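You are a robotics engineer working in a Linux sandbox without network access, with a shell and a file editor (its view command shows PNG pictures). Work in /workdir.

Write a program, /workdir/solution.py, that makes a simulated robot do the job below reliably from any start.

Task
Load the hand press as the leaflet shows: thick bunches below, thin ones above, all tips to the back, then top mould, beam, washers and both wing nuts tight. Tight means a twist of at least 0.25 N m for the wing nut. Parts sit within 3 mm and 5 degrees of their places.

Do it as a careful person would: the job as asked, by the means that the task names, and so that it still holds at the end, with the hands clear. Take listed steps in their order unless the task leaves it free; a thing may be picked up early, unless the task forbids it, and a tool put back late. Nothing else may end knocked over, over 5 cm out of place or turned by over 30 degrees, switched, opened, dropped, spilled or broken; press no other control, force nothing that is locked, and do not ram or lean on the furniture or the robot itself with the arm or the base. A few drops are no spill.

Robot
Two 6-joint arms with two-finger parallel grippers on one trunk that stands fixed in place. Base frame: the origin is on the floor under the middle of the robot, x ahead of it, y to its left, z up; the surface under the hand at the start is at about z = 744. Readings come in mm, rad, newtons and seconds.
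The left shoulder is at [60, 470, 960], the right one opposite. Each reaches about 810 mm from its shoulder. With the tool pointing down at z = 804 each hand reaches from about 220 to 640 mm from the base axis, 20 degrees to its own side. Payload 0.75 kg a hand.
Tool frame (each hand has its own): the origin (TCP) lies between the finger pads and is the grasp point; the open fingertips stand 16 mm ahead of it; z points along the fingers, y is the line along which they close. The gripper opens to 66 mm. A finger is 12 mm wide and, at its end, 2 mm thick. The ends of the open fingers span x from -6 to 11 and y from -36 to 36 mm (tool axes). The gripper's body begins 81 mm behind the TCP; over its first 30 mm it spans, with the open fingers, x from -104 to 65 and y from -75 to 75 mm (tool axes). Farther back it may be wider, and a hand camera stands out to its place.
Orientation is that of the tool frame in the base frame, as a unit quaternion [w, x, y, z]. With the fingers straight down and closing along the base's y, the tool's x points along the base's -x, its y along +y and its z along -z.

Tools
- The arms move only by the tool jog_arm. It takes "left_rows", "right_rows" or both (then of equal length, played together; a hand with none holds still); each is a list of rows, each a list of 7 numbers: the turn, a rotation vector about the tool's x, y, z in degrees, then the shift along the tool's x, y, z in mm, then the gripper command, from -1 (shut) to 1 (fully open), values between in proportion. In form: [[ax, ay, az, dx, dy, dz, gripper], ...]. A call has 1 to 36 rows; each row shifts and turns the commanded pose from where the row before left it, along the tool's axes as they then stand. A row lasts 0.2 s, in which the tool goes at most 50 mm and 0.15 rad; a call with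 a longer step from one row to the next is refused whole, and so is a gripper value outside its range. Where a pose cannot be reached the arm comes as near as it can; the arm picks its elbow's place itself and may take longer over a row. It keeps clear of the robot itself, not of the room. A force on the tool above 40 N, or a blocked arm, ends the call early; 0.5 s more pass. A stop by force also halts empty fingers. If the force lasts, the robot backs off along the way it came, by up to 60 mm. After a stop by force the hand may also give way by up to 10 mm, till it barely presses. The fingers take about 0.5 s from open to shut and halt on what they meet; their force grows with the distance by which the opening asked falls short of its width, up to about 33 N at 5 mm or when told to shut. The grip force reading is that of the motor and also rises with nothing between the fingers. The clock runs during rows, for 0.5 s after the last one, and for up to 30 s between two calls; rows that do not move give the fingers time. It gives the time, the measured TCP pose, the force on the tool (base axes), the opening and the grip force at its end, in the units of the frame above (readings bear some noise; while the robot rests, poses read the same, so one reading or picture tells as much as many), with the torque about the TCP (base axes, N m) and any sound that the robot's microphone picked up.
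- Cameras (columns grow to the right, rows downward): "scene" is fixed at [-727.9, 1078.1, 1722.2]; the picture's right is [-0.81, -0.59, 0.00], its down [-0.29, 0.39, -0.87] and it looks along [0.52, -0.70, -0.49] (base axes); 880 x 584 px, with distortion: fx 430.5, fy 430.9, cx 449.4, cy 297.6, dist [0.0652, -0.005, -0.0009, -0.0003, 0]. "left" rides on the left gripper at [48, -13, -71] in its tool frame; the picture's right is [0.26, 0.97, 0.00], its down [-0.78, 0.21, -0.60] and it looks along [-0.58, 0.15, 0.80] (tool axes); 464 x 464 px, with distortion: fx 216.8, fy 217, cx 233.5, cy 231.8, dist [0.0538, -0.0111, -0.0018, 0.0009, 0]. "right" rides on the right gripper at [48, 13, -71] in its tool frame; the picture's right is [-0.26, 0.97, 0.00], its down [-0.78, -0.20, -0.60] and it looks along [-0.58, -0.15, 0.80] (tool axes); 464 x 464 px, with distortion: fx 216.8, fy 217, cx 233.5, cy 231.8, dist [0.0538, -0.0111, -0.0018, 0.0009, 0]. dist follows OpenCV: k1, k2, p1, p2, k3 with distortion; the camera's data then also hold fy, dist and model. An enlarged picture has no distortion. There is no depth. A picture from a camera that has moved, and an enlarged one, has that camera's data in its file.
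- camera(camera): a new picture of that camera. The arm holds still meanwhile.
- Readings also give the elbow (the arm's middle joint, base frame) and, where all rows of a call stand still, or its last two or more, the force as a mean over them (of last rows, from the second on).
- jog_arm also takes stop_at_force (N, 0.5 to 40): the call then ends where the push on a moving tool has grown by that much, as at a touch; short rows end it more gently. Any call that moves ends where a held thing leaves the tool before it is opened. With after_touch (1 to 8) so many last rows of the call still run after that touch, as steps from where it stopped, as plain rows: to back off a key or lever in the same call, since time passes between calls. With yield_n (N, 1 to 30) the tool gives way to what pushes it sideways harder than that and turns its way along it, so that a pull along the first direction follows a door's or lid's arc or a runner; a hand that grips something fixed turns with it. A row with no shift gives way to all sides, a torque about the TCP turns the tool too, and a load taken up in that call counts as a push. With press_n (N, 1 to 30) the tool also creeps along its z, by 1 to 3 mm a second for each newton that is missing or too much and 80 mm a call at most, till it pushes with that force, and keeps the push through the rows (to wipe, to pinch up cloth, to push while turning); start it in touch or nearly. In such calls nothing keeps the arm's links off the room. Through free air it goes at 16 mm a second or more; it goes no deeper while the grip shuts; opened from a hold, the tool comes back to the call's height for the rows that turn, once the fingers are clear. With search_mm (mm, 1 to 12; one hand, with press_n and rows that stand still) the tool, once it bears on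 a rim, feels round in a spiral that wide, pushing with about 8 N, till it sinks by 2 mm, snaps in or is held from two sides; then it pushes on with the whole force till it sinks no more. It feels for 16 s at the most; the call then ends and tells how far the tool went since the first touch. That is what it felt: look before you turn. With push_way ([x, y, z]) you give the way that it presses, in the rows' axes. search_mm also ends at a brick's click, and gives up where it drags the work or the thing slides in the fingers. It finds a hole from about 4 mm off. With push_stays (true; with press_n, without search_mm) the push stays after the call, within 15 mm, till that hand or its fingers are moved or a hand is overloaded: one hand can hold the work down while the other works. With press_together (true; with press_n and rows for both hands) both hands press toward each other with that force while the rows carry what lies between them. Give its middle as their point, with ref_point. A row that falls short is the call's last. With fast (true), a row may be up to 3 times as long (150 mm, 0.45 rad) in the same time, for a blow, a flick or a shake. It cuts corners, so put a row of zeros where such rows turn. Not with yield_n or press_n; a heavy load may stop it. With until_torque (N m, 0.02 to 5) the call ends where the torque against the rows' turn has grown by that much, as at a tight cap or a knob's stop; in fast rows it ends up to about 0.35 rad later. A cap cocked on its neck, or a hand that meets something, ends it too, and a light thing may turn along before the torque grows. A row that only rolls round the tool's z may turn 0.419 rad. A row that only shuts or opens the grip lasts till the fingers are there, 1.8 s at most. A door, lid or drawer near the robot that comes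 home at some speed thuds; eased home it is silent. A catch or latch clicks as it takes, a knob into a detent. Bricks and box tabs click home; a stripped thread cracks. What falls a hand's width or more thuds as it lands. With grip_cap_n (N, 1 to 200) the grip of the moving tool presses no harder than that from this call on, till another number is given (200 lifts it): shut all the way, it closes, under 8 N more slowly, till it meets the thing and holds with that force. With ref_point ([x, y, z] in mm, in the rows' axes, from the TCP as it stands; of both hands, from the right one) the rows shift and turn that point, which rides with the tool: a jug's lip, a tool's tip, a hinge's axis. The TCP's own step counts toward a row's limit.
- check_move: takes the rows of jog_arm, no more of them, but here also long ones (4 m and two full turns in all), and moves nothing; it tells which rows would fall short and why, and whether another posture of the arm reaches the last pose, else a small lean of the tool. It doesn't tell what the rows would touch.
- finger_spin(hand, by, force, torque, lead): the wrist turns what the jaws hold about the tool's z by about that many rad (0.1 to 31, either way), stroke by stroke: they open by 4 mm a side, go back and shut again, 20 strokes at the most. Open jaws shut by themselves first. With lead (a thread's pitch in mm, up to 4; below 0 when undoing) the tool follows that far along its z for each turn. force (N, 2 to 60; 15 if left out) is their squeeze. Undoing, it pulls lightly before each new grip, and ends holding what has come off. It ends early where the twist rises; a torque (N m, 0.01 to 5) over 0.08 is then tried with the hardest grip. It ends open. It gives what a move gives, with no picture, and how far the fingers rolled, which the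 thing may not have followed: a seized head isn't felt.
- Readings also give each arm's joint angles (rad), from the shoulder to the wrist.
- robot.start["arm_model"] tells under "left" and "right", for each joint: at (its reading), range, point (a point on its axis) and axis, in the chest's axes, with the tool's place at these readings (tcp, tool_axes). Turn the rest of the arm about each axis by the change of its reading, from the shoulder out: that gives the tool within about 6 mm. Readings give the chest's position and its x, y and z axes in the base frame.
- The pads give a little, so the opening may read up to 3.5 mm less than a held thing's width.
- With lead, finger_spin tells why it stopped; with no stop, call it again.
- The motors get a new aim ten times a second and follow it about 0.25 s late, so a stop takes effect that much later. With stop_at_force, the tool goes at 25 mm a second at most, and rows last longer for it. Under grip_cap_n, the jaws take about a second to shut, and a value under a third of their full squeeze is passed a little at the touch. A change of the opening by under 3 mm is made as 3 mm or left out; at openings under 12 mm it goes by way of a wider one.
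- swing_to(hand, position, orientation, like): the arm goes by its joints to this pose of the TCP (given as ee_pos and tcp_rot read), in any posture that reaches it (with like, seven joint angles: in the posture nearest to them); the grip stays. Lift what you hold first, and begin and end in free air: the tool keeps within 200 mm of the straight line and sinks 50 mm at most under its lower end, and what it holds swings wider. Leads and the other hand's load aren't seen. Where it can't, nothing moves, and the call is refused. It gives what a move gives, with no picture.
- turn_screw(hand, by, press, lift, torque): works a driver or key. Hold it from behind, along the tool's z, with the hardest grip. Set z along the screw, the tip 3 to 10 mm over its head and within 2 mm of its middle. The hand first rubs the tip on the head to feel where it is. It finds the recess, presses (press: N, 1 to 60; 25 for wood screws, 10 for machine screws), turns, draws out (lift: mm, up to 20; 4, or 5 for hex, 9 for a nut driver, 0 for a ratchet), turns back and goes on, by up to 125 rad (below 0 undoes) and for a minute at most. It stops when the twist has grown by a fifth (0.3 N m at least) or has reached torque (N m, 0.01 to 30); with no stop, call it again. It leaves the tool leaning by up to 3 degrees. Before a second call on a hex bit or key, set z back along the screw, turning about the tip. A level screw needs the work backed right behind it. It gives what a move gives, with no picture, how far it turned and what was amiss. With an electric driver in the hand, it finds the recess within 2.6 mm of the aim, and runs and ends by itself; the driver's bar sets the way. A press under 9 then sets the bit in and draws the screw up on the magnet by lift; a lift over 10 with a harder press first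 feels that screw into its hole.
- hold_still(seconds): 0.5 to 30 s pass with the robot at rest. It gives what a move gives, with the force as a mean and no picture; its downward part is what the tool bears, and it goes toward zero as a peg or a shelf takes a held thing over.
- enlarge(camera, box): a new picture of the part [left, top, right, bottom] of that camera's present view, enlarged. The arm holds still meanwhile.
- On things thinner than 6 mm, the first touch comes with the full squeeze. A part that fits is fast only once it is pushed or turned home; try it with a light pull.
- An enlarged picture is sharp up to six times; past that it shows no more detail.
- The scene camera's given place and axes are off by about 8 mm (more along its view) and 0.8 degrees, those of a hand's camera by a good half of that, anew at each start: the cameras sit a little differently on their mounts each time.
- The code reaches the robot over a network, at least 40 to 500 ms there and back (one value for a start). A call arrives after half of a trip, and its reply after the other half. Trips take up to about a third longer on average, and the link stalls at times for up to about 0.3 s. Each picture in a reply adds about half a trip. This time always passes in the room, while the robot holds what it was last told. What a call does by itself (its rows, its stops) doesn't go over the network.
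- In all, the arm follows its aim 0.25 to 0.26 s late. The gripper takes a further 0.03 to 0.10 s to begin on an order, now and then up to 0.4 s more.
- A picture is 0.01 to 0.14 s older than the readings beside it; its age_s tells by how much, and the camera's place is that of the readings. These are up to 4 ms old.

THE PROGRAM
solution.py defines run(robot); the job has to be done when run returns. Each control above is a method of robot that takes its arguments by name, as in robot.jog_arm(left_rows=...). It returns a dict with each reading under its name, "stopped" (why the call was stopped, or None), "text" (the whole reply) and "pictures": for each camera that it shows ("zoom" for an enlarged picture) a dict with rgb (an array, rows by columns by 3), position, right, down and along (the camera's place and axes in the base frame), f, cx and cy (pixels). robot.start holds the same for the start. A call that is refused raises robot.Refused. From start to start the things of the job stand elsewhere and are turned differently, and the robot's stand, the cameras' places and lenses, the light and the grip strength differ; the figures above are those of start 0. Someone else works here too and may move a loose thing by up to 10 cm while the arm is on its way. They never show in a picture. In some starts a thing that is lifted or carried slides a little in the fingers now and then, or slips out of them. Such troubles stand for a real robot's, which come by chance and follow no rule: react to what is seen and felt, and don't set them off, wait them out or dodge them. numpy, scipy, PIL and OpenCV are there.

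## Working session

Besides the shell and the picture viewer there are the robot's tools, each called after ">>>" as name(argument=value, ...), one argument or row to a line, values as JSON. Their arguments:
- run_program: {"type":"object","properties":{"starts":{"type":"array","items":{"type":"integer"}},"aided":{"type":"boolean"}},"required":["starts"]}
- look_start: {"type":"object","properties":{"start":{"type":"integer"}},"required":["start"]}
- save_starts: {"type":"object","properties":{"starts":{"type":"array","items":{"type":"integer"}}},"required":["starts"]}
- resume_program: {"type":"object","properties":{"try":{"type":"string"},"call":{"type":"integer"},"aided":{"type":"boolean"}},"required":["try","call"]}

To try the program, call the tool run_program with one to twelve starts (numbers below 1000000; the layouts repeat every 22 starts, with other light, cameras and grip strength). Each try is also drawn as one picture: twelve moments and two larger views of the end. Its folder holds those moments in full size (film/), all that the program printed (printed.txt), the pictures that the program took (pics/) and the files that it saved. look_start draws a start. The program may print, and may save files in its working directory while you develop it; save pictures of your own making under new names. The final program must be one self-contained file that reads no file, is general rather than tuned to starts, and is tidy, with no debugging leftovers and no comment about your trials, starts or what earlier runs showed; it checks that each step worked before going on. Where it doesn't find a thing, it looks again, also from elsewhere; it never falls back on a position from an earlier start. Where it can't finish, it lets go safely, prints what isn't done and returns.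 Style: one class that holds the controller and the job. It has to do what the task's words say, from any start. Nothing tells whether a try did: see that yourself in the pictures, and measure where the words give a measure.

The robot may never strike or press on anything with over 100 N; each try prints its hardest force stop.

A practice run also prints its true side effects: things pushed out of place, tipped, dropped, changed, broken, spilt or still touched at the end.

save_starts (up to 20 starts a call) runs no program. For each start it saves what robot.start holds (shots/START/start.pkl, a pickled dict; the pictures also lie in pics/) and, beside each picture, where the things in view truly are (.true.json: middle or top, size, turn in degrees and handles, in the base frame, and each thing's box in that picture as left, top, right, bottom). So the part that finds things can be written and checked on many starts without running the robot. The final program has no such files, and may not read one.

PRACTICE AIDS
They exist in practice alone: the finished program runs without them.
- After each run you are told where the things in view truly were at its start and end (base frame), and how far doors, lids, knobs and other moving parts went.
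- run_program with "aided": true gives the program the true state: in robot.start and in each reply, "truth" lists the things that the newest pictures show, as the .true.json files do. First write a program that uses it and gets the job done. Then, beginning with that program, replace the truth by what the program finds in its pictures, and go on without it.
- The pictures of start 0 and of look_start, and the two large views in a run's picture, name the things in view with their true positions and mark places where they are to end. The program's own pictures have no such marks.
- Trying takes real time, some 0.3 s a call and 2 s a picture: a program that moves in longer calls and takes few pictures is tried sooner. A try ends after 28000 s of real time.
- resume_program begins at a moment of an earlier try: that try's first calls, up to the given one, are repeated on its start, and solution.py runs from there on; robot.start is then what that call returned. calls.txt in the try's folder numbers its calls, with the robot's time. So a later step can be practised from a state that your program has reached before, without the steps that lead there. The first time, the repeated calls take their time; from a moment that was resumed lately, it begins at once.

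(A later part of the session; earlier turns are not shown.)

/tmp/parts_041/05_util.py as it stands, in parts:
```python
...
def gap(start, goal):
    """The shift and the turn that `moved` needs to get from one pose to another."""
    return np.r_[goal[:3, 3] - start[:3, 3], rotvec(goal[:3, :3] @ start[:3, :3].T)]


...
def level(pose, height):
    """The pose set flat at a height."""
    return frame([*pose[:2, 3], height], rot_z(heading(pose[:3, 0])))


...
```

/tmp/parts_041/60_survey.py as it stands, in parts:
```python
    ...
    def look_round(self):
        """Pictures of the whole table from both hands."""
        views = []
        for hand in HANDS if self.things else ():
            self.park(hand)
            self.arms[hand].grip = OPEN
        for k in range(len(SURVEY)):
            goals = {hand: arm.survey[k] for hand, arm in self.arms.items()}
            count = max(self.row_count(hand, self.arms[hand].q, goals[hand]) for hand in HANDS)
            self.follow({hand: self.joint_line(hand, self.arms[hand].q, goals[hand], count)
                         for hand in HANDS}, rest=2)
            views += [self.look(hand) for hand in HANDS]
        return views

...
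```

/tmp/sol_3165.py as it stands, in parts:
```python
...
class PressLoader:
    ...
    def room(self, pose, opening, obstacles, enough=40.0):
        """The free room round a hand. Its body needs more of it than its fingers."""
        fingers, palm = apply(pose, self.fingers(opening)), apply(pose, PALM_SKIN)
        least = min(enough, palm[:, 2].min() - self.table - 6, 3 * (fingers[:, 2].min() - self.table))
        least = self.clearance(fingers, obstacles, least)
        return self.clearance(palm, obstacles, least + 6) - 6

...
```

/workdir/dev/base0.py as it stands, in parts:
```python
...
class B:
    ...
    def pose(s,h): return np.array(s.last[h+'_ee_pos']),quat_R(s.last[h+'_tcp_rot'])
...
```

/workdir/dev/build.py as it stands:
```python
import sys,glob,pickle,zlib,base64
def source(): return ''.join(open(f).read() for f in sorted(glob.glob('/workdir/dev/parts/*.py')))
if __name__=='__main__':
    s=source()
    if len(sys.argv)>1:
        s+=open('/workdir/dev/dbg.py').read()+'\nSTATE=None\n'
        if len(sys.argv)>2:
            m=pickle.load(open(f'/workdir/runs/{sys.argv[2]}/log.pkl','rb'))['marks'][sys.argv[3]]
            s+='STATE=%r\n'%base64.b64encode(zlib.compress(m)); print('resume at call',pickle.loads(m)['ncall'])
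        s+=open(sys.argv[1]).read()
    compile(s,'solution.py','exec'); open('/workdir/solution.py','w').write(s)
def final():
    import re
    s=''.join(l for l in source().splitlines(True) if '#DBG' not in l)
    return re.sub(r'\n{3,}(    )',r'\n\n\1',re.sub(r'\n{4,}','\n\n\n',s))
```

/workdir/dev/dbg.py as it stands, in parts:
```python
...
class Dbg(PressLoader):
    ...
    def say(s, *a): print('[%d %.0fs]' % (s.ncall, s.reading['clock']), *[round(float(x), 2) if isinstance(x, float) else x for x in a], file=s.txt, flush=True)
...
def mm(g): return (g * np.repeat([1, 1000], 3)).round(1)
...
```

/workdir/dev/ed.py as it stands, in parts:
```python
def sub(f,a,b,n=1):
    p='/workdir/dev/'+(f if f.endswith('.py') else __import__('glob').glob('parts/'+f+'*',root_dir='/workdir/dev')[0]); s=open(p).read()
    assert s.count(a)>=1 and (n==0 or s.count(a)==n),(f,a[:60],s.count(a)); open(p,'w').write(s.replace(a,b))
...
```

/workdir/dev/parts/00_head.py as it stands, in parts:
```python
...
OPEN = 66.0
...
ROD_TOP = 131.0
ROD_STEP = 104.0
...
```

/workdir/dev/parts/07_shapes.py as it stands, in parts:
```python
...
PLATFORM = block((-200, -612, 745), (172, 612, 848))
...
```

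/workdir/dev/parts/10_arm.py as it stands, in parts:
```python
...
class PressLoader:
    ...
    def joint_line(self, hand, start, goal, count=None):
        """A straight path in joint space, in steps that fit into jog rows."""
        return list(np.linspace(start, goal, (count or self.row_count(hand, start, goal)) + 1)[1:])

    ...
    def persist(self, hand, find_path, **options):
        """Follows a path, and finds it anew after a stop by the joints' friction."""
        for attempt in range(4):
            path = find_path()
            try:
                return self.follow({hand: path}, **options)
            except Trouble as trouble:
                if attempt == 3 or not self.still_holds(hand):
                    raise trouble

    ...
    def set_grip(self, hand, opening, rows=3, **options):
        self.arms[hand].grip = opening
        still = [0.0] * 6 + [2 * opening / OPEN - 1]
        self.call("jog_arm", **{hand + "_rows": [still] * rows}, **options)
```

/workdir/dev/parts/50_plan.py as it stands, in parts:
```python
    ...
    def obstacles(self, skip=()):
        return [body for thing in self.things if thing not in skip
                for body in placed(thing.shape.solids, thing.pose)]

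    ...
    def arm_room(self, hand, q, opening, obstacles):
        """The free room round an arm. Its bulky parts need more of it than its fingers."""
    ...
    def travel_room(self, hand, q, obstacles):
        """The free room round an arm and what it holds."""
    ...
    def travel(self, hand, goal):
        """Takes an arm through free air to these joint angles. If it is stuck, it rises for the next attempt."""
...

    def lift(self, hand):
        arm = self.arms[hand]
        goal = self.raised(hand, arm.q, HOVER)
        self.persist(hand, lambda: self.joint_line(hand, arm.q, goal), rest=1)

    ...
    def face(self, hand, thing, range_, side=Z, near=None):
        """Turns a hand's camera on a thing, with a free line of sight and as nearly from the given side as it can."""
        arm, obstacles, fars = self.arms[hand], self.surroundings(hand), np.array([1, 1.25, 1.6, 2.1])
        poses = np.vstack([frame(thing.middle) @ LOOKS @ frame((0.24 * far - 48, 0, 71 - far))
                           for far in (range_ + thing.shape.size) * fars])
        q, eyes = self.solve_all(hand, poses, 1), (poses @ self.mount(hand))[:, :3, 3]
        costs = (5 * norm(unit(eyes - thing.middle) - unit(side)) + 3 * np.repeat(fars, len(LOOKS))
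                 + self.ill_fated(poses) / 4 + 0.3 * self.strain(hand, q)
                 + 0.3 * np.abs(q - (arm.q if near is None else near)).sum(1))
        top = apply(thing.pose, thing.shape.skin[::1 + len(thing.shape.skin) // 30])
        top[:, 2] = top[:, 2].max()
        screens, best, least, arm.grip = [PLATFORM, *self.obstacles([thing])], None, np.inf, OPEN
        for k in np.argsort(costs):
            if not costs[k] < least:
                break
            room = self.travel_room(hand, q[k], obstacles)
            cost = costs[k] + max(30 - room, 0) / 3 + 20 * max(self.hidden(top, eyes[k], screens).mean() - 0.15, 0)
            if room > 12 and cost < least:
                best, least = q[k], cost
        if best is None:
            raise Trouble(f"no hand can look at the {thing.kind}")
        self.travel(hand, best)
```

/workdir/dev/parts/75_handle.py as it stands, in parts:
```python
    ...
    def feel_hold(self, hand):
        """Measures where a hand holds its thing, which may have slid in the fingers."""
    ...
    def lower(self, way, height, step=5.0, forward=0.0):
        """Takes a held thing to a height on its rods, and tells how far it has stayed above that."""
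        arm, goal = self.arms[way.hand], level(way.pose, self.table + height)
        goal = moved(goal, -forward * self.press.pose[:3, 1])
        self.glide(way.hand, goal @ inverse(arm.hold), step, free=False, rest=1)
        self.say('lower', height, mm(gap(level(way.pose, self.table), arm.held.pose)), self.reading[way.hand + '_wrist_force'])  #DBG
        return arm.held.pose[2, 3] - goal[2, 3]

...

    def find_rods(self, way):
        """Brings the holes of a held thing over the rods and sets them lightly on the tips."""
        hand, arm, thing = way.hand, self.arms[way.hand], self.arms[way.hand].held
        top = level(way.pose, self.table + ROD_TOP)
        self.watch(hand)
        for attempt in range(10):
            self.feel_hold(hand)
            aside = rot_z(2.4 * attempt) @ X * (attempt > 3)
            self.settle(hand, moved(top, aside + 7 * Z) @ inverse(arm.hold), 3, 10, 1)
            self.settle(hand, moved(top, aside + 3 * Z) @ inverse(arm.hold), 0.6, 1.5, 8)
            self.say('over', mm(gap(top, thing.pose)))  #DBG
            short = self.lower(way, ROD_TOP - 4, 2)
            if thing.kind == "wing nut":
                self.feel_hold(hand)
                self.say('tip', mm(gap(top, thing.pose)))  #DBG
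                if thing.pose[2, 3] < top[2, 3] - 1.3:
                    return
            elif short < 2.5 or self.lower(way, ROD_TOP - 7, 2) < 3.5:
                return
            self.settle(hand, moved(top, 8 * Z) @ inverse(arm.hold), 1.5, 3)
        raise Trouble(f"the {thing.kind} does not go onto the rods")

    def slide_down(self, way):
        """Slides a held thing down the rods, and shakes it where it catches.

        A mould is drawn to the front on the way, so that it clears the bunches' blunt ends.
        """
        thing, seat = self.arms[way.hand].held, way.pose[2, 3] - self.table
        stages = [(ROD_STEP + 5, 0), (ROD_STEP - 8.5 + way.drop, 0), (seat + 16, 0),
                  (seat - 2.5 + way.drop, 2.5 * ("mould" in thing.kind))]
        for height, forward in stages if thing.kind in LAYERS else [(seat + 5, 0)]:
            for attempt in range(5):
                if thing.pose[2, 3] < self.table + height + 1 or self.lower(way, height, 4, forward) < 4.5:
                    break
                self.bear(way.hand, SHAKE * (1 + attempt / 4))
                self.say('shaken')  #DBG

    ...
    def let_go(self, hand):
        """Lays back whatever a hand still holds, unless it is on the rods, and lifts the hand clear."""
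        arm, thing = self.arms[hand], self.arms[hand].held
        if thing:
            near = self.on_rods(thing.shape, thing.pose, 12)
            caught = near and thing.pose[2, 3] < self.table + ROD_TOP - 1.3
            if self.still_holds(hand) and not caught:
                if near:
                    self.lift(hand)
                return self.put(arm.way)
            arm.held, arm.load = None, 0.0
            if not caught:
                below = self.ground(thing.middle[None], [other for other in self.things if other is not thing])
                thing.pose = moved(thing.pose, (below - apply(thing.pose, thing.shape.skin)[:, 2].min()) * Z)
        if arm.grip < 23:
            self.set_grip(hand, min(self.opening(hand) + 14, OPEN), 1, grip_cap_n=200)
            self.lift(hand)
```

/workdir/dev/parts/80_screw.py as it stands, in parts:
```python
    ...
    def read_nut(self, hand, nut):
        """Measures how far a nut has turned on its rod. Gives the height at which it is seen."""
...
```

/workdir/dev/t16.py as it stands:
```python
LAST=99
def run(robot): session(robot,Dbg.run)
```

```bash
cd /workdir/dev; cp -r parts /tmp/parts_046; cat ed.py; python3 - <<'EOF'
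from ed import *
sub('10','''        """Follows a path, and finds it anew after a stop by the joints' friction."""
        for attempt in range(4):
            path = find_path()
            try:
''','''        """Follows a path. After a stop, as by the joints' friction, it finds the path anew and goes slower."""
        for attempt in range(4):
            stops = [self.arms[hand].q, *find_path()]
            path = [q for a, b in zip(stops, stops[1:]) for q in self.joint_line(hand, a, b, 3 if attempt else 1)]
            try:
''')
sub('50','''    def lift(self, hand):
''','''    def approach(self, hand, goal):
        """Takes a free hand to these joint angles and opens it there, where its fingers have room."""
        self.travel(hand, goal)
        if self.arms[hand].grip < OPEN:
            self.set_grip(hand, OPEN, 1)

    def lift(self, hand):
''')
sub('50','''        screens, best, least, arm.grip = [PLATFORM, *self.obstacles([thing])], None, np.inf, OPEN
''','''        screens, best, least = [PLATFORM, *self.obstacles([thing])], None, np.inf
''')
sub('50','''            room = self.travel_room(hand, q[k], obstacles)
            cost =''','''            room = self.arm_room(hand, q[k], OPEN, obstacles)
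            cost =''')
sub('50','''        self.travel(hand, best)
''','''        self.approach(hand, best)
''')
sub('80','''        self.arms[hand].grip = OPEN
        self.travel(hand, self.solve''','''        self.approach(hand, self.solve''')
sub('80','''        self.lift(hand)
        self.read_nut(hand, nut)
''','''        self.lift(hand)
        try:
            self.read_nut(hand, nut)
        except Trouble:
            self.face(hand, nut, 120)
            self.read_nut(hand, nut)
''')
sub('75','''            short = self.lower(way, ROD_TOP - 4, 2)
            if thing.kind == "wing nut":
                self.feel_hold(hand)
                self.say('tip', mm(gap(top, thing.pose)))  #DBG
                if thing.pose[2, 3] < top[2, 3] - 1.3:
                    return
            elif short < 2.5 or self.lower(way, ROD_TOP - 7, 2) < 3.5:
                return
''','''            if self.sinks_on(way):
                return
''')
sub('75','''    def find_rods(self, way):
''','''    def sinks_on(self, way):
        """Lowers a held thing onto the rods' tips, and tells whether its holes have gone over them.

        What has missed one of two rods swings round the other.
        """
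        thing, short = self.arms[way.hand].held, self.lower(way, ROD_TOP - 4, 2)
        if thing.kind == "wing nut":
            self.feel_hold(way.hand)
            self.say('tip', mm(gap(level(way.pose, self.table + ROD_TOP), thing.pose)))  #DBG
            return thing.pose[2, 3] < self.table + ROD_TOP - 1.3
        if short > 2.5 and self.lower(way, ROD_TOP - 7, 2) > 3.5:
            return False
        if thing.kind == "washer":
            return True
        self.lower(way, ROD_STEP + 5, 4)
        return abs(gap(way.pose, thing.pose)[5]) < 0.02

    def find_rods(self, way):
''')
sub('75','SHAKE * (1 + attempt / 4)','SHAKE * min(1 + attempt / 4, 1.5)')
EOF
grep -n "grip = \|\.grip\b" parts/*.py | cut -c1-170; cat parts/60_survey.py
```

```text
def sub(f,a,b,n=1):
    p='/workdir/dev/'+(f if f.endswith('.py') else __import__('glob').glob('parts/'+f+'*',root_dir='/workdir/dev')[0]); s=open(p).read()
    assert s.count(a)>=1 and (n==0 or s.count(a)==n),(f,a[:60],s.count(a)); open(p,'w').write(s.replace(a,b))
def method(f,name,new):
    """replace a method (or top-level function) by new text"""
    import re,glob
    p=glob.glob('/workdir/dev/parts/'+f+'*')[0]; s=open(p).read()
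    m=re.search(r'^( *)(@\w+\n *)?def %s\(.*?(?=^\n+\1\S|^\n+\S|\Z)'%name,s,re.S|re.M); assert m,name
    open(p,'w').write(s[:m.start()]+(new.strip('\n')+'\n' if new else '')+s[m.end()+(0 if new else 1):])
parts/10_arm.py:137:        return np.r_[turn, shift, 2 * arm.grip / OPEN - 1].tolist()
parts/10_arm.py:265:        self.arms[hand].grip = opening
parts/50_plan.py:55:        least = self.arm_room(hand, q, max(arm.grip, self.opening(hand)), obstacles)
parts/50_plan.py:150:        if self.arms[hand].grip < OPEN:
parts/60_survey.py:9:            self.arms[hand].grip = OPEN
parts/75_handle.py:259:        if arm.grip < 23:

    # ------------------------------------------------------------------ the survey

    def look_round(self):
        """Pictures of the whole table from both hands."""
        views = []
        for hand in HANDS if self.things else ():
            self.park(hand)
            self.arms[hand].grip = OPEN
        for k in range(len(SURVEY)):
            goals = {hand: arm.survey[k] for hand, arm in self.arms.items()}
            count = max(self.row_count(hand, self.arms[hand].q, goals[hand]) for hand in HANDS)
            self.follow({hand: self.joint_line(hand, self.arms[hand].q, goals[hand], count)
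                         for hand in HANDS}, rest=2)
            views += [self.look(hand) for hand in HANDS]
        return views

    def take_stock(self, views):
        seen = self.sightings(views)
        self.calibrate(views, seen, np.repeat([20, 8, 3, 1, 0.6], 5))
        for view in views:
            view.free = self.past_fingers(view)
        for kind in LAYERS:
            thing = Thing(kind, None)
            pose = self.find_flat(thing, views, grid(*REACH, 5, self.table + 22)).pose
            if not self.things:
                self.table = pose[2, 3]
            thing.pose = level(pose, self.table)
            self.things.append(thing)
        self.calibrate(views, seen, [0.6] * 6, self.things)
        self.middle, self.press, self.top, self.beam = self.things
        self.press.done = True
        for kind in ("leaflet", "board", "rack", "rack"):
            places = self.bench_grid(6)
            if kind == "leaflet":
                places = grid((0, -400), (500, 400), 6, 6) + self.press.pose[:3, 3]
            thing = Thing(kind, None)
            thing.pose = level(self.find_flat(thing, views, places).pose, self.table)
            self.things.append(thing)
        self.middle.pose = self.right_way_round(self.middle, self.middle.pose, views)
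        for kind, count in SMALL.items():
            fits = self.find_small(Thing(kind, None), views, self.bench_grid(2.5), count)
            self.things += [Thing(kind, fit.pose) for fit in fits[:count]]

    def right_way_round(self, thing, pose, views):
        """A mould's pose, told from its half turn by the grooves' tips or by the word on its front."""
        def lettering(pose):
            shades = tone(self.top_view(views, apply(pose, grid((24, -65), (62, -40), 1, 18))))
            return shades[13:].mean() - shades[:9].mean()

        def tips(pose):
            return self.fit(thing, pose, self.nearest_views(views, pose[:3, 3]), leeway(ROUGH) / 5, (1, 1)).share

        return max(pose @ turns(Z, (0, 180)), key=lettering if thing.kind == "top mould" else tips)
```

```bash
cd /workdir/dev; diff -r /tmp/parts_046 parts | head -120; printf 'LAST=14\ndef run(robot): session(robot,Dbg.run)\n' > t21.py; python3 build.py t21.py 046_start35 13
```

```text
diff -r /tmp/parts_046/10_arm.py parts/10_arm.py
229c229
<         """Follows a path, and finds it anew after a stop by the joints' friction."""
---
>         """Follows a path. After a stop, as by the joints' friction, it finds the path anew and goes slower."""
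231c231,232
<             path = find_path()
---
>             stops = [self.arms[hand].q, *find_path()]
>             path = [q for a, b in zip(stops, stops[1:]) for q in self.joint_line(hand, a, b, 3 if attempt else 1)]
diff -r /tmp/parts_046/50_plan.py parts/50_plan.py
146a147,152
>     def approach(self, hand, goal):
>         """Takes a free hand to these joint angles and opens it there, where its fingers have room."""
>         self.travel(hand, goal)
>         if self.arms[hand].grip < OPEN:
>             self.set_grip(hand, OPEN, 1)
> 
174c180
<         screens, best, least, arm.grip = [PLATFORM, *self.obstacles([thing])], None, np.inf, OPEN
---
>         screens, best, least = [PLATFORM, *self.obstacles([thing])], None, np.inf
178c184
<             room = self.travel_room(hand, q[k], obstacles)
---
>             room = self.arm_room(hand, q[k], OPEN, obstacles)
184c190
<         self.travel(hand, best)
---
>         self.approach(hand, best)
diff -r /tmp/parts_046/75_handle.py parts/75_handle.py
163a164,180
>     def sinks_on(self, way):
>         """Lowers a held thing onto the rods' tips, and tells whether its holes have gone over them.
> 
>         What has missed one of two rods swings round the other.
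>         """
>         thing, short = self.arms[way.hand].held, self.lower(way, ROD_TOP - 4, 2)
>         if thing.kind == "wing nut":
>             self.feel_hold(way.hand)
>             self.say('tip', mm(gap(level(way.pose, self.table + ROD_TOP), thing.pose)))  #DBG
>             return thing.pose[2, 3] < self.table + ROD_TOP - 1.3
>         if short > 2.5 and self.lower(way, ROD_TOP - 7, 2) > 3.5:
>             return False
>         if thing.kind == "washer":
>             return True
>         self.lower(way, ROD_STEP + 5, 4)
>         return abs(gap(way.pose, thing.pose)[5]) < 0.02
> 
175,181c192
<             short = self.lower(way, ROD_TOP - 4, 2)
<             if thing.kind == "wing nut":
<                 self.feel_hold(hand)
<                 self.say('tip', mm(gap(top, thing.pose)))  #DBG
<                 if thing.pose[2, 3] < top[2, 3] - 1.3:
<                     return
<             elif short < 2.5 or self.lower(way, ROD_TOP - 7, 2) < 3.5:
---
>             if self.sinks_on(way):
198c209
<                 self.bear(way.hand, SHAKE * (1 + attempt / 4))
---
>                 self.bear(way.hand, SHAKE * min(1 + attempt / 4, 1.5))
diff -r /tmp/parts_046/80_screw.py parts/80_screw.py
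130,131c130
<         self.arms[hand].grip = OPEN
<         self.travel(hand, self.solve(hand, moved(tools[0], (HOVER - before) * Z), sweep.flex))
---
>         self.approach(hand, self.solve(hand, moved(tools[0], (HOVER - before) * Z), sweep.flex))
141c140,144
<         self.read_nut(hand, nut)
---
>         try:
>             self.read_nut(hand, nut)
>         except Trouble:
>             self.face(hand, nut, 120)
>             self.read_nut(hand, nut)
resume at call 548
```

>>> resume_program(
  try="046_start35",
  call=548,
)

```text
start 35: the program ran to its end; ended at 1369 s after 38 calls; force stops 0; side effects: none; picture: runs/048_start35/film.png
truly, at the start (base frame, mm): middle mould middle [340.0, 139.0, 750.0], turned -80.0 degrees; top mould middle [656.0, 517.0, 754.0], turned 179.0 degrees; press beam middle [396.0, 503.0, 747.0], turned -79.0 degrees; thick bunch middle [625.0, -141.0, 755.0], turned -5.0 degrees; thick bunch middle [622.0, -177.0, 755.0], turned -5.0 degrees; thick bunch middle [619.0, -213.0, 755.0], turned 175.0 degrees; thick bunch middle [620.0, -377.0, 752.0], turned 92.0 degrees; thick bunch middle [613.0, -284.0, 755.0], turned -5.0 degrees; thick bunch middle [463.0, -388.0, 747.0], turned -162.0 degrees; thin bunch middle [381.0, -101.0, 753.0], turned 179.0 degrees; thin bunch middle [380.0, -137.0, 753.0], turned -1.0 degrees; thin bunch middle [380.0, -173.0, 753.0], turned -1.0 degrees; thin bunch middle [379.0, -209.0, 753.0], turned 179.0 degrees; thin bunch middle [378.0, -245.0, 753.0], turned -1.0 degrees; thin bunch middle [306.0, -342.0, 745.0], turned 157.0 degrees; press washer middle [302.0, 463.0, 754.0], turned -88.0 degrees
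truly, at the end (base frame, mm): middle mould middle [542.0, 142.0, 786.0], turned -85.0 degrees; top mould middle [542.0, 143.0, 816.0], turned -85.0 degrees; press beam middle [396.0, 503.0, 747.0], turned -79.0 degrees; press washer middle [302.0, 463.0, 754.0], turned -88.0 degrees; press washer middle [304.0, 408.0, 754.0], turned -88.0 degrees; wing nut middle [310.0, 535.0, 757.0], turned -107.0 degrees; wing nut middle [222.0, 535.0, 749.0], turned -72.0 degrees; hand press leaflet middle [740.0, 172.0, 870.0], turned -86.0 degrees; thick bunch board middle [617.0, -231.0, 744.0], turned -95.0 degrees; thin bunch board middle [378.0, -189.0, 744.0], turned -91.0 degrees
                                    ^^^^^^^^^^^^^^^^^^^^^^^^^
SystemError: last
```

```bash
cd /workdir/dev; ./lg 048_start35 "^\[" | cut -c1-120 | tail -22; python3 build.py t21.py 046_start37 13
```

```text
[552] inspect top mould 1.0 178 [0.35 0.15 0.05] 27.49
[552] plan left 75.45 True [85 -4.72 32.25] [653.1 519.9 737.3 179.5 2.4 -2]
[555] hover 1.0 60 [0.06 0.05 0.01] [48.65 0.24]
[557] at grasp [0.22 -0.34 -0.02 0 0 -0]
[558] shut 25.8 24.3
[561] ODD {'left hand out of reach, approached as far as the arm can': "row 9 (row 9: the arm can't take that pose from 
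[562] ODD {'left hand out of reach, approached as far as the arm can': 'row 3 (row 3: joint 4 at its end (1 is at the sh
[568] hold 0.93 155 [-1.1 0.5 0.9 -17.6 1.9 -12.2]
[575] over [0.2 0.1 4.2 -1.4 -0.1 3.5]
[576] lower 127.0 [0.1 1.2 126.1 6.8 -0.1 1.3] [0.7, -1.5, 1.2]
[577] lower 109.0 [-0.4 1.2 107.8 6.4 -0.8 -1.4] [1.0, -2.8, 1.4]
[578] lower 95.5 [-0.7 1.3 94.6 6.8 1.7 -2.5] [0.7, -1.7, 1.0]
[579] lower 78.0 [0.1 1.3 79.4 9.3 0.5 -2.2] [-2.2, 2.2, 1.1]
[580] lower 59.5 [1.1 1.4 66.7 8.6 -11.8 -6.5] [3.2, -4.4, 4.2]
[581] shaken
[582] lower 59.5 [0.6 1.5 62.8 13 -14.4 -19.8] [-6.1, 10.6, 2.1]
[582] at put 0 [0.6 1.5 0.8 13 -14.4 -19.8] [49.75 -1.85]
[586] SEAT top mould 0.93 176 -0.06 [-0.8 -0.5 -0.6 -0.1 -3.3 -3]
[586] MARK 14
[586] Traceback (most recent call last):
resume at call 562
```

```bash
cd /workdir/dev; python3 build.py t16.py
```

```text
(no output)
```

>>> run_program(
  starts=[22,25,26,28,30,32,33,38,39,40,42,57],
)

```text
start 22: the program ran to its end; ended at 3718 s after 1482 calls; force stops 2, the hardest at 40 N; side effects: none; picture: runs/049_start22/film.png
truly, at the start (base frame, mm): middle mould middle [436.0, 110.0, 758.0], turned -85.0 degrees; top mould middle [639.0, 539.0, 762.0], turned 154.0 degrees; press beam middle [425.0, 524.0, 755.0], turned -84.0 degrees; thick bunch middle [613.0, -118.0, 763.0], turned 4.0 degrees; thick bunch middle [616.0, -154.0, 763.0], turned 4.0 degrees; thick bunch middle [517.0, -421.0, 755.0], turned -53.0 degrees; thick bunch middle [631.0, -416.0, 755.0], turned -88.0 degrees; thick bunch middle [708.0, -216.0, 760.0], turned -28.0 degrees; thick bunch middle [734.0, -312.0, 759.0], turned 2.0 degrees; thin bunch middle [643.0, -55.0, 753.0], turned 3.0 degrees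; thin bunch middle [436.0, -166.0, 761.0], turned 4.0 degrees; thin bunch middle [332.0, -258.0, 753.0], turned -92.0 degrees; thin bunch middle [441.0, -238.0, 761.0], turned -176.0 degrees; thin bunch middle [390.0, -428.0, 753.0], turned -83.0 degrees; thin bunch middle [445.0, -310.0, 761.0], turned 4.0 degrees; press washer middle [358.0, 411.0, 762.0], turned -86.0 degrees
truly, at the end (base frame, mm): middle mould middle [606.0, 126.0, 794.0], turned -86.0 degrees; top mould middle [606.0, 126.0, 824.0], turned -86.0 degrees; press beam middle [607.0, 127.0, 851.0], turned 94.0 degrees; press washer middle [599.0, 257.0, 862.0], turned 29.0 degrees; wing nut middle [599.0, 257.0, 875.0], turned -1.0 degrees; wing nut middle [616.0, -4.0, 875.0], turned -21.0 degrees; wing nut board middle [356.0, 450.0, 755.0], turned -86.0 degrees; thin bunch board middle [439.0, -221.0, 751.0], turned -86.0 degrees
The press is loaded and both wing nuts are tight.

start 25: the program ran to its end; ended at 3258 s after 1291 calls; force stops 8, the hardest at 48 N; side effects: none; picture: runs/049_start25/film.png
truly, at the start (base frame, mm): middle mould middle [388.0, 60.0, 746.0], turned -102.0 degrees; top mould middle [631.0, 360.0, 750.0], turned 82.0 degrees; press beam middle [510.0, 431.0, 743.0], turned -106.0 degrees; thick bunch middle [579.0, -242.0, 751.0], turned 177.0 degrees; thick bunch middle [500.0, -268.0, 751.0], turned -13.0 degrees; thick bunch middle [528.0, -521.0, 743.0], turned 20.0 degrees; thick bunch middle [484.0, -339.0, 751.0], turned -13.0 degrees; thick bunch middle [311.0, -469.0, 743.0], turned -25.0 degrees; thick bunch middle [469.0, -409.0, 751.0], turned 167.0 degrees; thin bunch middle [337.0, -184.0, 749.0],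 turned 172.0 degrees; thin bunch middle [229.0, -179.0, 741.0], turned 87.0 degrees; thin bunch middle [327.0, -255.0, 749.0], turned -8.0 degrees; thin bunch middle [535.0, -187.0, 741.0], turned -12.0 degrees; thin bunch middle [317.0, -326.0, 749.0], turned -8.0 degrees; press washer middle [411.0, 346.0, 750.0], turned -103.0 degrees; press washer middle [399.0, 293.0, 750.0], turned -103.0 degrees
truly, at the end (base frame, mm): middle mould middle [571.0, 4.0, 782.0], turned -103.0 degrees; top mould middle [571.0, 5.0, 812.0], turned -103.0 degrees; press beam middle [571.0, 4.0, 839.0], turned 77.0 degrees; press washer middle [543.0, -124.0, 850.0], turned -51.0 degrees; wing nut middle [542.0, -124.0, 863.0], turned -110.0 degrees; wing nut middle [599.0, 132.0, 863.0], turned 179.0 degrees; wing nut board middle [420.0, 385.0, 743.0], turned -103.0 degrees; thick bunch board middle [488.0, -320.0, 740.0], turned -102.0 degrees; thin bunch board middle [324.0, -274.0, 739.0], turned -98.0 degrees
The press is loaded and both wing nuts are tight.

start 26: the program ran to its end; ended at 3127 s after 1312 calls; force stops 6, the hardest at 40 N; side effects: none; picture: runs/049_start26/film.png
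truly, at the start (base frame, mm): middle mould middle [340.0, 106.0, 746.0], turned -84.0 degrees; top mould middle [537.0, 560.0, 750.0], turned -84.0 degrees; press beam middle [377.0, 535.0, 743.0], turned -87.0 degrees; thick bunch middle [553.0, -115.0, 751.0], turned 6.0 degrees; thick bunch middle [565.0, -53.0, 743.0], turned 174.0 degrees; thick bunch middle [599.0, -368.0, 743.0], turned -158.0 degrees; thick bunch middle [564.0, -222.0, 751.0], turned 6.0 degrees; thick bunch middle [568.0, -258.0, 751.0], turned 6.0 degrees; thick bunch middle [572.0, -294.0, 751.0], turned -174.0 degrees; thin bunch middle [388.0, -420.0, 741.0], turned -46.0 degrees; thin bunch middle [359.0, -168.0, 749.0], turned 2.0 degrees; thin bunch middle [360.0, -204.0, 749.0], turned 2.0 degrees; thin bunch middle [361.0, -240.0, 749.0], turned -178.0 degrees; thin bunch middle [388.0, -77.0, 741.0], turned 176.0 degrees; thin bunch middle [363.0, -312.0, 749.0], turned 2.0 degrees; press washer middle [289.0, 434.0, 750.0], turned -85.0 degrees
truly, at the end (base frame, mm): middle mould middle [538.0, 130.0, 782.0], turned -84.0 degrees; top mould middle [537.0, 130.0, 812.0], turned -84.0 degrees; press beam middle [539.0, 131.0, 839.0], turned -84.0 degrees; press washer middle [552.0, 1.0, 850.0], turned -31.0 degrees; wing nut middle [551.0, 0.0, 863.0], turned 82.0 degrees; wing nut middle [525.0, 261.0, 864.0], turned 20.0 degrees; wing nut board middle [286.0, 474.0, 743.0], turned -85.0 degrees; thin bunch board middle [360.0, -223.0, 740.0], turned -88.0 degrees
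The press is loaded and both wing nuts are tight.

start 28: the program ran to its end; ended at 2856 s after 1193 calls; force stops 0; side effects: none; picture: runs/049_start28/film.png
truly, at the start (base frame, mm): middle mould middle [312.0, 60.0, 744.0], turned 121.0 degrees; top mould middle [523.0, 543.0, 748.0], turned -98.0 degrees; press beam middle [355.0, 480.0, 741.0], turned 100.0 degrees; thick bunch middle [529.0, -135.0, 749.0], turned 9.0 degrees; thick bunch middle [630.0, -121.0, 741.0], turned -82.0 degrees; thick bunch middle [540.0, -207.0, 749.0], turned -171.0 degrees; thick bunch middle [546.0, -242.0, 749.0], turned 9.0 degrees; thick bunch middle [578.0, -404.0, 741.0], turned -147.0 degrees; thick bunch middle [557.0, -313.0, 749.0], turned -171.0 degrees; thin bunch middle [362.0, -160.0, 747.0], turned -175.0 degrees; thin bunch middle [365.0, -196.0, 747.0], turned 5.0 degrees; thin bunch middle [368.0, -231.0, 747.0], turned 5.0 degrees; thin bunch middle [416.0, -405.0, 739.0], turned 174.0 degrees; thin bunch middle [374.0, -303.0, 747.0], turned 5.0 degrees; thin bunch middle [377.0, -339.0, 747.0], turned 5.0 degrees; press washer middle [251.0, 347.0, 748.0], turned -93.0 degrees
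truly, at the end (base frame, mm): middle mould middle [516.0, 109.0, 780.0], turned -82.0 degrees; top mould middle [516.0, 110.0, 810.0], turned -82.0 degrees; press beam middle [518.0, 109.0, 837.0], turned -82.0 degrees; press washer middle [500.0, 239.0, 848.0], turned 118.0 degrees; press washer middle [535.0, -20.0, 848.0], turned -9.0 degrees; wing nut middle [500.0, 239.0, 861.0], turned -164.0 degrees; wing nut middle [535.0, -20.0, 861.0], turned 122.0 degrees; wing nut board middle [253.0, 387.0, 740.0], turned -94.0 degrees; thin bunch board middle [369.0, -247.0, 737.0], turned -85.0 degrees; thick bunch board middle [543.0, -224.0, 738.0], turned -81.0 degrees
The press is loaded and both wing nuts are tight.

start 30: the program ran to its end; ended at 3497 s after 1477 calls; force stops 6, the hardest at 40 N; side effects: none; picture: runs/049_start30/film.png
truly, at the start (base frame, mm): middle mould middle [452.0, -10.0, 748.0], turned -98.0 degrees; top mould middle [738.0, 398.0, 752.0], turned 83.0 degrees; press beam middle [529.0, 347.0, 745.0], turned -102.0 degrees; thick bunch middle [666.0, -241.0, 748.0], turned 25.0 degrees; thick bunch middle [596.0, -321.0, 753.0], turned -5.0 degrees; thick bunch middle [394.0, -526.0, 745.0], turned -10.0 degrees; thick bunch middle [488.0, -258.0, 753.0], turned 96.0 degrees; thick bunch middle [586.0, -429.0, 753.0], turned -5.0 degrees; thick bunch middle [583.0, -464.0, 753.0], turned 175.0 degrees; thin bunch middle [309.0, -346.0, 743.0], turned -95.0 degrees; thin bunch middle [417.0, -305.0, 751.0], turned -5.0 degrees; thin bunch middle [413.0, -341.0, 751.0], turned -5.0 degrees; thin bunch middle [327.0, -119.0, 743.0], turned -100.0 degrees; thin bunch middle [407.0, -413.0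, 751.0], turned -5.0 degrees; thin bunch middle [404.0, -448.0, 751.0], turned -5.0 degrees; press washer middle [428.0, 277.0, 752.0], turned -95.0 degrees
truly, at the end (base frame, mm): middle mould middle [630.0, -42.0, 784.0], turned -95.0 degrees; top mould middle [631.0, -42.0, 814.0], turned -96.0 degrees; press beam middle [630.0, -42.0, 841.0], turned 85.0 degrees; press washer middle [619.0, -173.0, 852.0], turned 81.0 degrees; press washer middle [642.0, 88.0, 852.0], turned -123.0 degrees; wing nut middle [642.0, 88.0, 865.0], turned 129.0 degrees; wing nut middle [619.0, -172.0, 865.0], turned -95.0 degrees; thin bunch board middle [412.0, -358.0, 741.0], turned -95.0 degrees; wing nut board middle [431.0, 318.0, 744.0], turned -95.0 degrees; thick bunch board middle [591.0, -375.0, 742.0], turned -95.0 degrees
The press is loaded and both wing nuts are tight.

start 32: the program ran to its end; ended at 3357 s after 1345 calls; force stops 11, the hardest at 40 N; side effects: none; picture: runs/049_start32/film.png
truly, at the start (base frame, mm): middle mould middle [361.0, 147.0, 753.0], turned -100.0 degrees; top mould middle [700.0, 495.0, 757.0], turned 2.0 degrees; press beam middle [438.0, 503.0, 750.0], turned -90.0 degrees; thick bunch middle [573.0, -91.0, 759.0], turned 1.0 degrees; thick bunch middle [413.0, -385.0, 751.0], turned -127.0 degrees; thick bunch middle [574.0, -163.0, 759.0], turned -179.0 degrees; thick bunch middle [561.0, -380.0, 751.0], turned -126.0 degrees; thick bunch middle [576.0, -235.0, 759.0], turned 1.0 degrees; thick bunch middle [577.0, -271.0, 759.0], turned -179.0 degrees; thin bunch middle [383.0, -106.0, 756.0], turned 179.0 degrees; thin bunch middle [382.0, -142.0, 756.0], turned -1.0 degrees; thin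 bunch middle [381.0, -178.0, 756.0], turned -1.0 degrees; thin bunch middle [380.0, -214.0, 756.0], turned 179.0 degrees; thin bunch middle [379.0, -250.0, 756.0], turned -1.0 degrees; thin bunch middle [316.0, -391.0, 748.0], turned -69.0 degrees; press washer middle [326.0, 477.0, 758.0], turned -98.0 degrees
truly, at the end (base frame, mm): middle mould middle [553.0, 130.0, 789.0], turned -93.0 degrees; top mould middle [553.0, 129.0, 819.0], turned -93.0 degrees; press beam middle [554.0, 129.0, 846.0], turned 87.0 degrees; press washer middle [561.0, 261.0, 857.0], turned 126.0 degrees; wing nut middle [547.0, -1.0, 871.0], turned 172.0 degrees; wing nut middle [561.0, 261.0, 871.0], turned 179.0 degrees; wing nut board middle [331.0, 516.0, 750.0], turned -98.0 degrees; thin bunch board middle [381.0, -195.0, 747.0], turned -91.0 degrees
The press is loaded and both wing nuts are tight.

start 33: the program ran to its end; ended at 3303 s after 1191 calls; force stops 0; side effects: none; picture: runs/049_start33/film.png
truly, at the start (base frame, mm): middle mould middle [343.0, 44.0, 755.0], turned -80.0 degrees; top mould middle [515.0, 431.0, 759.0], turned -90.0 degrees; press beam middle [368.0, 432.0, 752.0], turned -84.0 degrees; thick bunch middle [634.0, -111.0, 757.0], turned -129.0 degrees; thick bunch middle [668.0, -194.0, 760.0], turned 2.0 degrees; thick bunch middle [670.0, -230.0, 760.0], turned -178.0 degrees; thick bunch middle [557.0, -444.0, 752.0], turned -130.0 degrees; thick bunch middle [673.0, -302.0, 760.0], turned 2.0 degrees; thick bunch middle [748.0, -386.0, 757.0], turned 117.0 degrees; thin bunch middle [412.0, -144.0, 750.0], turned -177.0 degrees; thin bunch middle [387.0, -227.0, 758.0], turned 6.0 degrees; thin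 bunch middle [391.0, -263.0, 758.0], turned 6.0 degrees; thin bunch middle [394.0, -298.0, 758.0], turned -174.0 degrees; thin bunch middle [398.0, -334.0, 758.0], turned 6.0 degrees; thin bunch middle [285.0, -271.0, 750.0], turned 88.0 degrees; press washer middle [290.0, 377.0, 759.0], turned -89.0 degrees
truly, at the end (base frame, mm): middle mould middle [545.0, 73.0, 791.0], turned -84.0 degrees; top mould middle [544.0, 73.0, 821.0], turned -84.0 degrees; press beam middle [546.0, 73.0, 848.0], turned -84.0 degrees; press washer middle [560.0, -57.0, 859.0], turned 151.0 degrees; press washer middle [532.0, 203.0, 859.0], turned 48.0 degrees; wing nut middle [559.0, -57.0, 872.0], turned 126.0 degrees; wing nut middle [531.0, 203.0, 872.0], turned 177.0 degrees; wing nut board middle [289.0, 417.0, 752.0], turned -89.0 degrees; thin bunch board middle [393.0, -281.0, 748.0], turned -84.0 degrees
The press is loaded and both wing nuts are tight.

start 38: the program ran to its end; ended at 2914 s after 1107 calls; force stops 3, the hardest at 44 N; side effects: none; picture: runs/049_start38/film.png
truly, at the start (base frame, mm): middle mould middle [362.0, -25.0, 745.0], turned -87.0 degrees; top mould middle [550.0, 333.0, 749.0], turned 94.0 degrees; press beam middle [406.0, 369.0, 742.0], turned -95.0 degrees; thick bunch middle [513.0, -234.0, 750.0], turned 6.0 degrees; thick bunch middle [698.0, -248.0, 742.0], turned -91.0 degrees; thick bunch middle [521.0, -305.0, 750.0], turned -174.0 degrees; thick bunch middle [627.0, -488.0, 742.0], turned 20.0 degrees; thick bunch middle [528.0, -377.0, 750.0], turned 6.0 degrees; thick bunch middle [532.0, -413.0, 750.0], turned -174.0 degrees; thin bunch middle [353.0, -253.0, 748.0], turned -179.0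 degrees; thin bunch middle [353.0, -325.0, 748.0], turned 1.0 degrees; thin bunch middle [354.0, -361.0, 748.0], turned -179.0 degrees; thin bunch middle [393.0, -551.0, 740.0], turned 27.0 degrees; thin bunch middle [354.0, -433.0, 748.0], turned 1.0 degrees; press washer middle [288.0, 286.0, 749.0], turned -87.0 degrees; press washer middle [291.0, 231.0, 749.0], turned -87.0 degrees
truly, at the end (base frame, mm): middle mould middle [533.0, -2.0, 781.0], turned -87.0 degrees; top mould middle [533.0, -2.0, 811.0], turned -87.0 degrees; press beam middle [535.0, -1.0, 838.0], turned -87.0 degrees; press washer middle [527.0, 130.0, 849.0], turned 17.0 degrees; press washer middle [541.0, -132.0, 849.0], turned 48.0 degrees; wing nut middle [527.0, 130.0, 863.0], turned -14.0 degrees; wing nut middle [541.0, -132.0, 863.0], turned 158.0 degrees; thin bunch board middle [353.0, -343.0, 739.0], turned -90.0 degrees; wing nut board middle [285.0, 326.0, 742.0], turned -87.0 degrees; thick bunch board middle [523.0, -324.0, 739.0], turned -84.0 degrees
The press is loaded and both wing nuts are tight.

start 39: the program ran to its end; ended at 3428 s after 1409 calls; force stops 6, the hardest at 58 N; side effects: none; picture: runs/049_start39/film.png
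truly, at the start (base frame, mm): middle mould middle [366.0, 75.0, 746.0], turned -88.0 degrees; top mould middle [695.0, 492.0, 750.0], turned 81.0 degrees; press beam middle [534.0, 452.0, 743.0], turned -97.0 degrees; thick bunch middle [518.0, -169.0, 751.0], turned 0.0 degrees; thick bunch middle [518.0, -205.0, 751.0], turned 0.0 degrees; thick bunch middle [638.0, -101.0, 743.0], turned -101.0 degrees; thick bunch middle [312.0, -443.0, 743.0], turned -147.0 degrees; thick bunch middle [584.0, -482.0, 743.0], turned 49.0 degrees; thick bunch middle [518.0, -349.0, 751.0], turned 180.0 degrees; thin bunch middle [354.0, -165.0, 749.0], turned 177.0 degrees; thin bunch middle [352.0, -201.0, 749.0], turned -3.0 degrees; thin bunch middle [349.0, -237.0, 749.0], turned -3.0 degrees; thin bunch middle [233.0, -355.0, 741.0], turned -90.0 degrees; thin bunch middle [345.0, -309.0, 749.0], turned -3.0 degrees; thin bunch middle [343.0, -345.0, 749.0], turned -3.0 degrees; press washer middle [321.0, 357.0, 750.0], turned -94.0 degrees
truly, at the end (base frame, mm): middle mould middle [554.0, 53.0, 782.0], turned -93.0 degrees; top mould middle [554.0, 53.0, 812.0], turned -93.0 degrees; press beam middle [555.0, 52.0, 839.0], turned 87.0 degrees; press washer middle [562.0, 184.0, 850.0], turned 109.0 degrees; wing nut middle [563.0, 184.0, 863.0], turned -176.0 degrees; wing nut middle [547.0, -78.0, 863.0], turned 69.0 degrees; wing nut board middle [324.0, 397.0, 742.0], turned -94.0 degrees; thin bunch board middle [348.0, -256.0, 739.0], turned -93.0 degrees; thick bunch board middle [518.0, -259.0, 740.0], turned -90.0 degrees
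The press is loaded and both wing nuts are tight.

start 40: the program ran to its end; ended at 2374 s after 922 calls; force stops 0; side effects: none; picture: runs/049_start40/film.png
truly, at the start (base frame, mm): middle mould middle [330.0, 42.0, 743.0], turned -92.0 degrees; top mould middle [551.0, 475.0, 747.0], turned 94.0 degrees; press beam middle [417.0, 410.0, 740.0], turned -89.0 degrees; thick bunch middle [504.0, -208.0, 748.0], turned -2.0 degrees; thick bunch middle [571.0, -167.0, 740.0], turned -2.0 degrees; thick bunch middle [502.0, -280.0, 748.0], turned 178.0 degrees; thick bunch middle [643.0, -453.0, 740.0], turned -44.0 degrees; thick bunch middle [500.0, -352.0, 748.0], turned -2.0 degrees; thick bunch middle [499.0, -388.0, 748.0], turned 178.0 degrees; thin bunch middle [324.0, -203.0, 746.0], turned 178.0 degrees; thin bunch middle [323.0, -239.0, 746.0], turned -2.0 degrees; thin bunch middle [339.0, -159.0, 738.0], turned 172.0 degrees; thin bunch middle [321.0, -311.0, 746.0], turned 178.0 degrees; thin bunch middle [347.0, -485.0, 738.0], turned -53.0 degrees; thin bunch middle [230.0, -448.0, 738.0], turned -99.0 degrees; press washer middle [315.0, 385.0, 747.0], turned -91.0 degrees
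truly, at the end (base frame, mm): middle mould middle [520.0, 37.0, 779.0], turned -92.0 degrees; top mould middle [520.0, 38.0, 809.0], turned -92.0 degrees; press beam middle [521.0, 38.0, 836.0], turned -91.0 degrees; press washer middle [517.0, -94.0, 847.0], turned 167.0 degrees; wing nut middle [517.0, -94.0, 861.0], turned 49.0 degrees; wing nut middle [524.0, 168.0, 861.0], turned 115.0 degrees; wing nut board middle [315.0, 425.0, 740.0], turned -91.0 degrees; thin bunch board middle [322.0, -291.0, 737.0], turned -92.0 degrees; thick bunch board middle [501.0, -298.0, 737.0], turned -91.0 degrees
The press is loaded and both wing nuts are tight.

start 42: the program ran to its end; ended at 2794 s after 1131 calls; force stops 0; side effects: none; picture: runs/049_start42/film.png
truly, at the start (base frame, mm): middle mould middle [362.0, -64.0, 746.0], turned -91.0 degrees; top mould middle [614.0, 371.0, 750.0], turned -80.0 degrees; press beam middle [453.0, 365.0, 743.0], turned -87.0 degrees; thick bunch middle [601.0, -288.0, 751.0], turned -6.0 degrees; thick bunch middle [598.0, -324.0, 751.0], turned -6.0 degrees; thick bunch middle [594.0, -360.0, 751.0], turned 174.0 degrees; thick bunch middle [590.0, -396.0, 751.0], turned -6.0 degrees; thick bunch middle [445.0, -175.0, 744.0], turned 88.0 degrees; thick bunch middle [583.0, -468.0, 751.0], turned 174.0 degrees; thin bunch middle [675.0, -553.0, 741.0], turned -32.0 degrees; thin bunch middle [616.0, -233.0, 741.0], turned 0.0 degrees; thin bunch middle [399.0, -352.0, 749.0], turned -7.0 degrees; thin bunch middle [395.0, -388.0, 749.0], turned 173.0 degrees; thin bunch middle [393.0, -535.0, 741.0], turned 176.0 degrees; thin bunch middle [385.0, -460.0, 749.0], turned -7.0 degrees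; press washer middle [354.0, 270.0, 750.0], turned -91.0 degrees
truly, at the end (base frame, mm): middle mould middle [575.0, -36.0, 782.0], turned -91.0 degrees; top mould middle [575.0, -37.0, 812.0], turned -91.0 degrees; press beam middle [576.0, -35.0, 839.0], turned -91.0 degrees; press washer middle [580.0, 95.0, 850.0], turned 159.0 degrees; press washer middle [572.0, -167.0, 850.0], turned 34.0 degrees; wing nut middle [580.0, 95.0, 864.0], turned -42.0 degrees; wing nut middle [573.0, -167.0, 864.0], turned -157.0 degrees; thin bunch board middle [397.0, -368.0, 740.0], turned -98.0 degrees; wing nut board middle [358.0, 310.0, 743.0], turned -93.0 degrees; thick bunch board middle [592.0, -378.0, 740.0], turned -96.0 degrees; green-banded sampler cigar middle [399.0, 834.0, 750.0], turned 179.0 degrees
The press is loaded and both wing nuts are tight.

start 57: the program ran to its end; ended at 2551 s after 1134 calls; force stops 0; side effects: none; picture: runs/049_start57/film.png
truly, at the start (base frame, mm): middle mould middle [340.0, 139.0, 754.0], turned -80.0 degrees; top mould middle [656.0, 517.0, 758.0], turned 179.0 degrees; press beam middle [396.0, 503.0, 751.0], turned -79.0 degrees; thick bunch middle [625.0, -141.0, 759.0], turned -5.0 degrees; thick bunch middle [622.0, -177.0, 759.0], turned -5.0 degrees; thick bunch middle [619.0, -213.0, 759.0], turned 175.0 degrees; thick bunch middle [620.0, -377.0, 756.0], turned 92.0 degrees; thick bunch middle [613.0, -284.0, 759.0], turned -5.0 degrees; thick bunch middle [463.0, -388.0, 751.0], turned -162.0 degrees; thin bunch middle [381.0, -101.0, 757.0], turned 179.0 degrees; thin bunch middle [380.0, -137.0, 757.0], turned -1.0 degrees; thin bunch middle [380.0, -173.0, 757.0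], turned -1.0 degrees; thin bunch middle [379.0, -209.0, 757.0], turned 179.0 degrees; thin bunch middle [378.0, -245.0, 757.0], turned -1.0 degrees; thin bunch middle [306.0, -342.0, 749.0], turned 157.0 degrees; press washer middle [302.0, 463.0, 759.0], turned -88.0 degrees
truly, at the end (base frame, mm): middle mould middle [543.0, 142.0, 790.0], turned -85.0 degrees; top mould middle [542.0, 143.0, 820.0], turned -85.0 degrees; press beam middle [394.0, 510.0, 760.0], turned -79.0 degrees; press washer middle [302.0, 463.0, 759.0], turned -88.0 degrees; press washer middle [304.0, 408.0, 759.0], turned -88.0 degrees; wing nut middle [310.0, 535.0, 761.0], turned -107.0 degrees; wing nut middle [222.0, 535.0, 753.0], turned -72.0 degrees; wing nut board middle [301.0, 503.0, 751.0], turned -88.0 degrees; thin bunch board middle [379.0, -192.0, 748.0], turned -91.0 degrees
Stopped: the beam has moved. Not done: loading 1 x beam, loading 2 x washer, loading 2 x wing nut, tightening the wing nuts.
```

```bash
cd /workdir/dev; n=$(./lg 049_start57 "MARK 14" | tr -dc '0-9 ' | awk '{print $1}'); ./lr 049_start57 $n 2000 | cut -c1-140 | head -70
```

```text
[669] SEAT top mould 0.98 191 -0.13 [-0.9 -0.7 -1 3.2 -5.2 -0.7]
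[669] MARK 14
[674] inspect beam 0.96 48 [-0.29 -0.27 -0.02] 34.4
[674] plan left 15.94 True [6.09 0 19.6] [392.6 505.1 741.5 -78.6 0.2 0.5]
[677] hover 0.94 34 [-0.16 0.63 -0] [26.84 -1.62]
[685] at grasp [-1.5 0.71 -0.91 0 0.01 0]
[686] shut 19.5 33.2
[686] TROUBLE the fingers missed the beam
[691] inspect beam 0.43 29 [6.37 0.29 -0.12] 0.0
[697] inspect beam 0.69 56 [-0.88 -2.72 -0.2] 49.3
[697] plan left 15.98 True [6.09 0 19.6] [392.2 542.6 748.3 -79.7 -69.8 -72]
[700] hover 0.4 26 [0.76 0.09 0.03] [24.18 -4.41]
[700] TROUBLE the beam has moved
[705] inspect beam 0.51 63 [0.45 5.43 10.16] 54.74
[709] inspect beam 0.0 0 [0 0 0] 22.23
[744] inspect beam 0.41 34 [-0.13 -2.03 -0.47] 20.69
[779] inspect beam 0.42 32 [-0.93 6.07 -3.31] 21.91
[779] TROUBLE the beam is nowhere to be seen
[782] inspect beam 0.46 34 [-0.67 2.71 -0.13] 13.78
[788] inspect beam 0.66 66 [4.27 -9.61 -1.03] 50.23
[788] plan left 16.05 True [0.88 0 23.82] [381.1 531.1 741.7 -79.3 -0.1 2]
[791] hover 0.41 23 [3.61 0.99 0.05] [-27.87 -0.2]
[791] TROUBLE the beam has moved
[795] inspect beam 0.39 24 [-1.33 -1.89 -0.06] 27.15
[799] inspect beam 0.39 24 [-0.07 -1.46 -0.02] 0.0
[835] inspect beam 0.44 27 [0.08 -0.8 -0.08] 0.0
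[872] inspect beam 0.4 25 [-0.06 -1.46 -0.03] 0.0
[872] TROUBLE the beam is nowhere to be seen
[875] inspect beam 0.44 30 [-0.35 1.27 -0.78] 0.0
[881] inspect beam 0.69 61 [-1.88 -11.9 -0.51] 54.21
[881] plan left 15.9 True [0.88 0 23.82] [394.2 529.1 746.1 -79.3 -10.5 -7.2]
[884] hover 0.45 25 [-1.99 0.34 0.39] [-28.29 -0.58]
[884] TROUBLE the beam has moved
[887] inspect beam 0.4 34 [2.35 -5.39 2.34] 11.82
[891] inspect beam 0.18 10 [-1 16.77 5.03] 54.0
[926] inspect beam 0.39 34 [-0.28 -0.15 0.48] 10.06
[961] inspect beam 0.4 34 [-0.05 0.34 0.1] 11.73
[961] TROUBLE the beam is nowhere to be seen
[964] inspect beam 0.45 33 [-0.35 1.75 -0.31] 0.0
[968] inspect beam 0.0 0 [0 0 0] 27.94
[1004] inspect beam 0.45 33 [-0.44 2.45 -0.24] 0.0
[1043] inspect beam 0.4 67 [0.08 -0.26 1.55] 52.91
[1043] TROUBLE the beam is nowhere to be seen
[1048] inspect beam 0.42 63 [0.75 -1.53 0.03] 46.26
[1054] inspect beam 0.59 64 [-0.59 -0.81 0.27] 49.95
[1089] inspect beam 0.44 32 [-0.41 1.74 -0.67] 0.0
[1126] inspect beam 0.47 33 [-0.69 1.87 -0.78] 0.0
[1126] TROUBLE the beam is nowhere to be seen
[1129] inspect beam 0.75 30 [-0.67 2.53 -1.11] 23.78
[1129] plan left 19.53 True [0.4 0 23.04] [380.8 514 757.2 -79.6 4.5 36.8]
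[1133] hover 0.45 25 [-0.22 -0.41 2.49] [-50.9 -0.34]
[1133] TROUBLE the beam has moved
```

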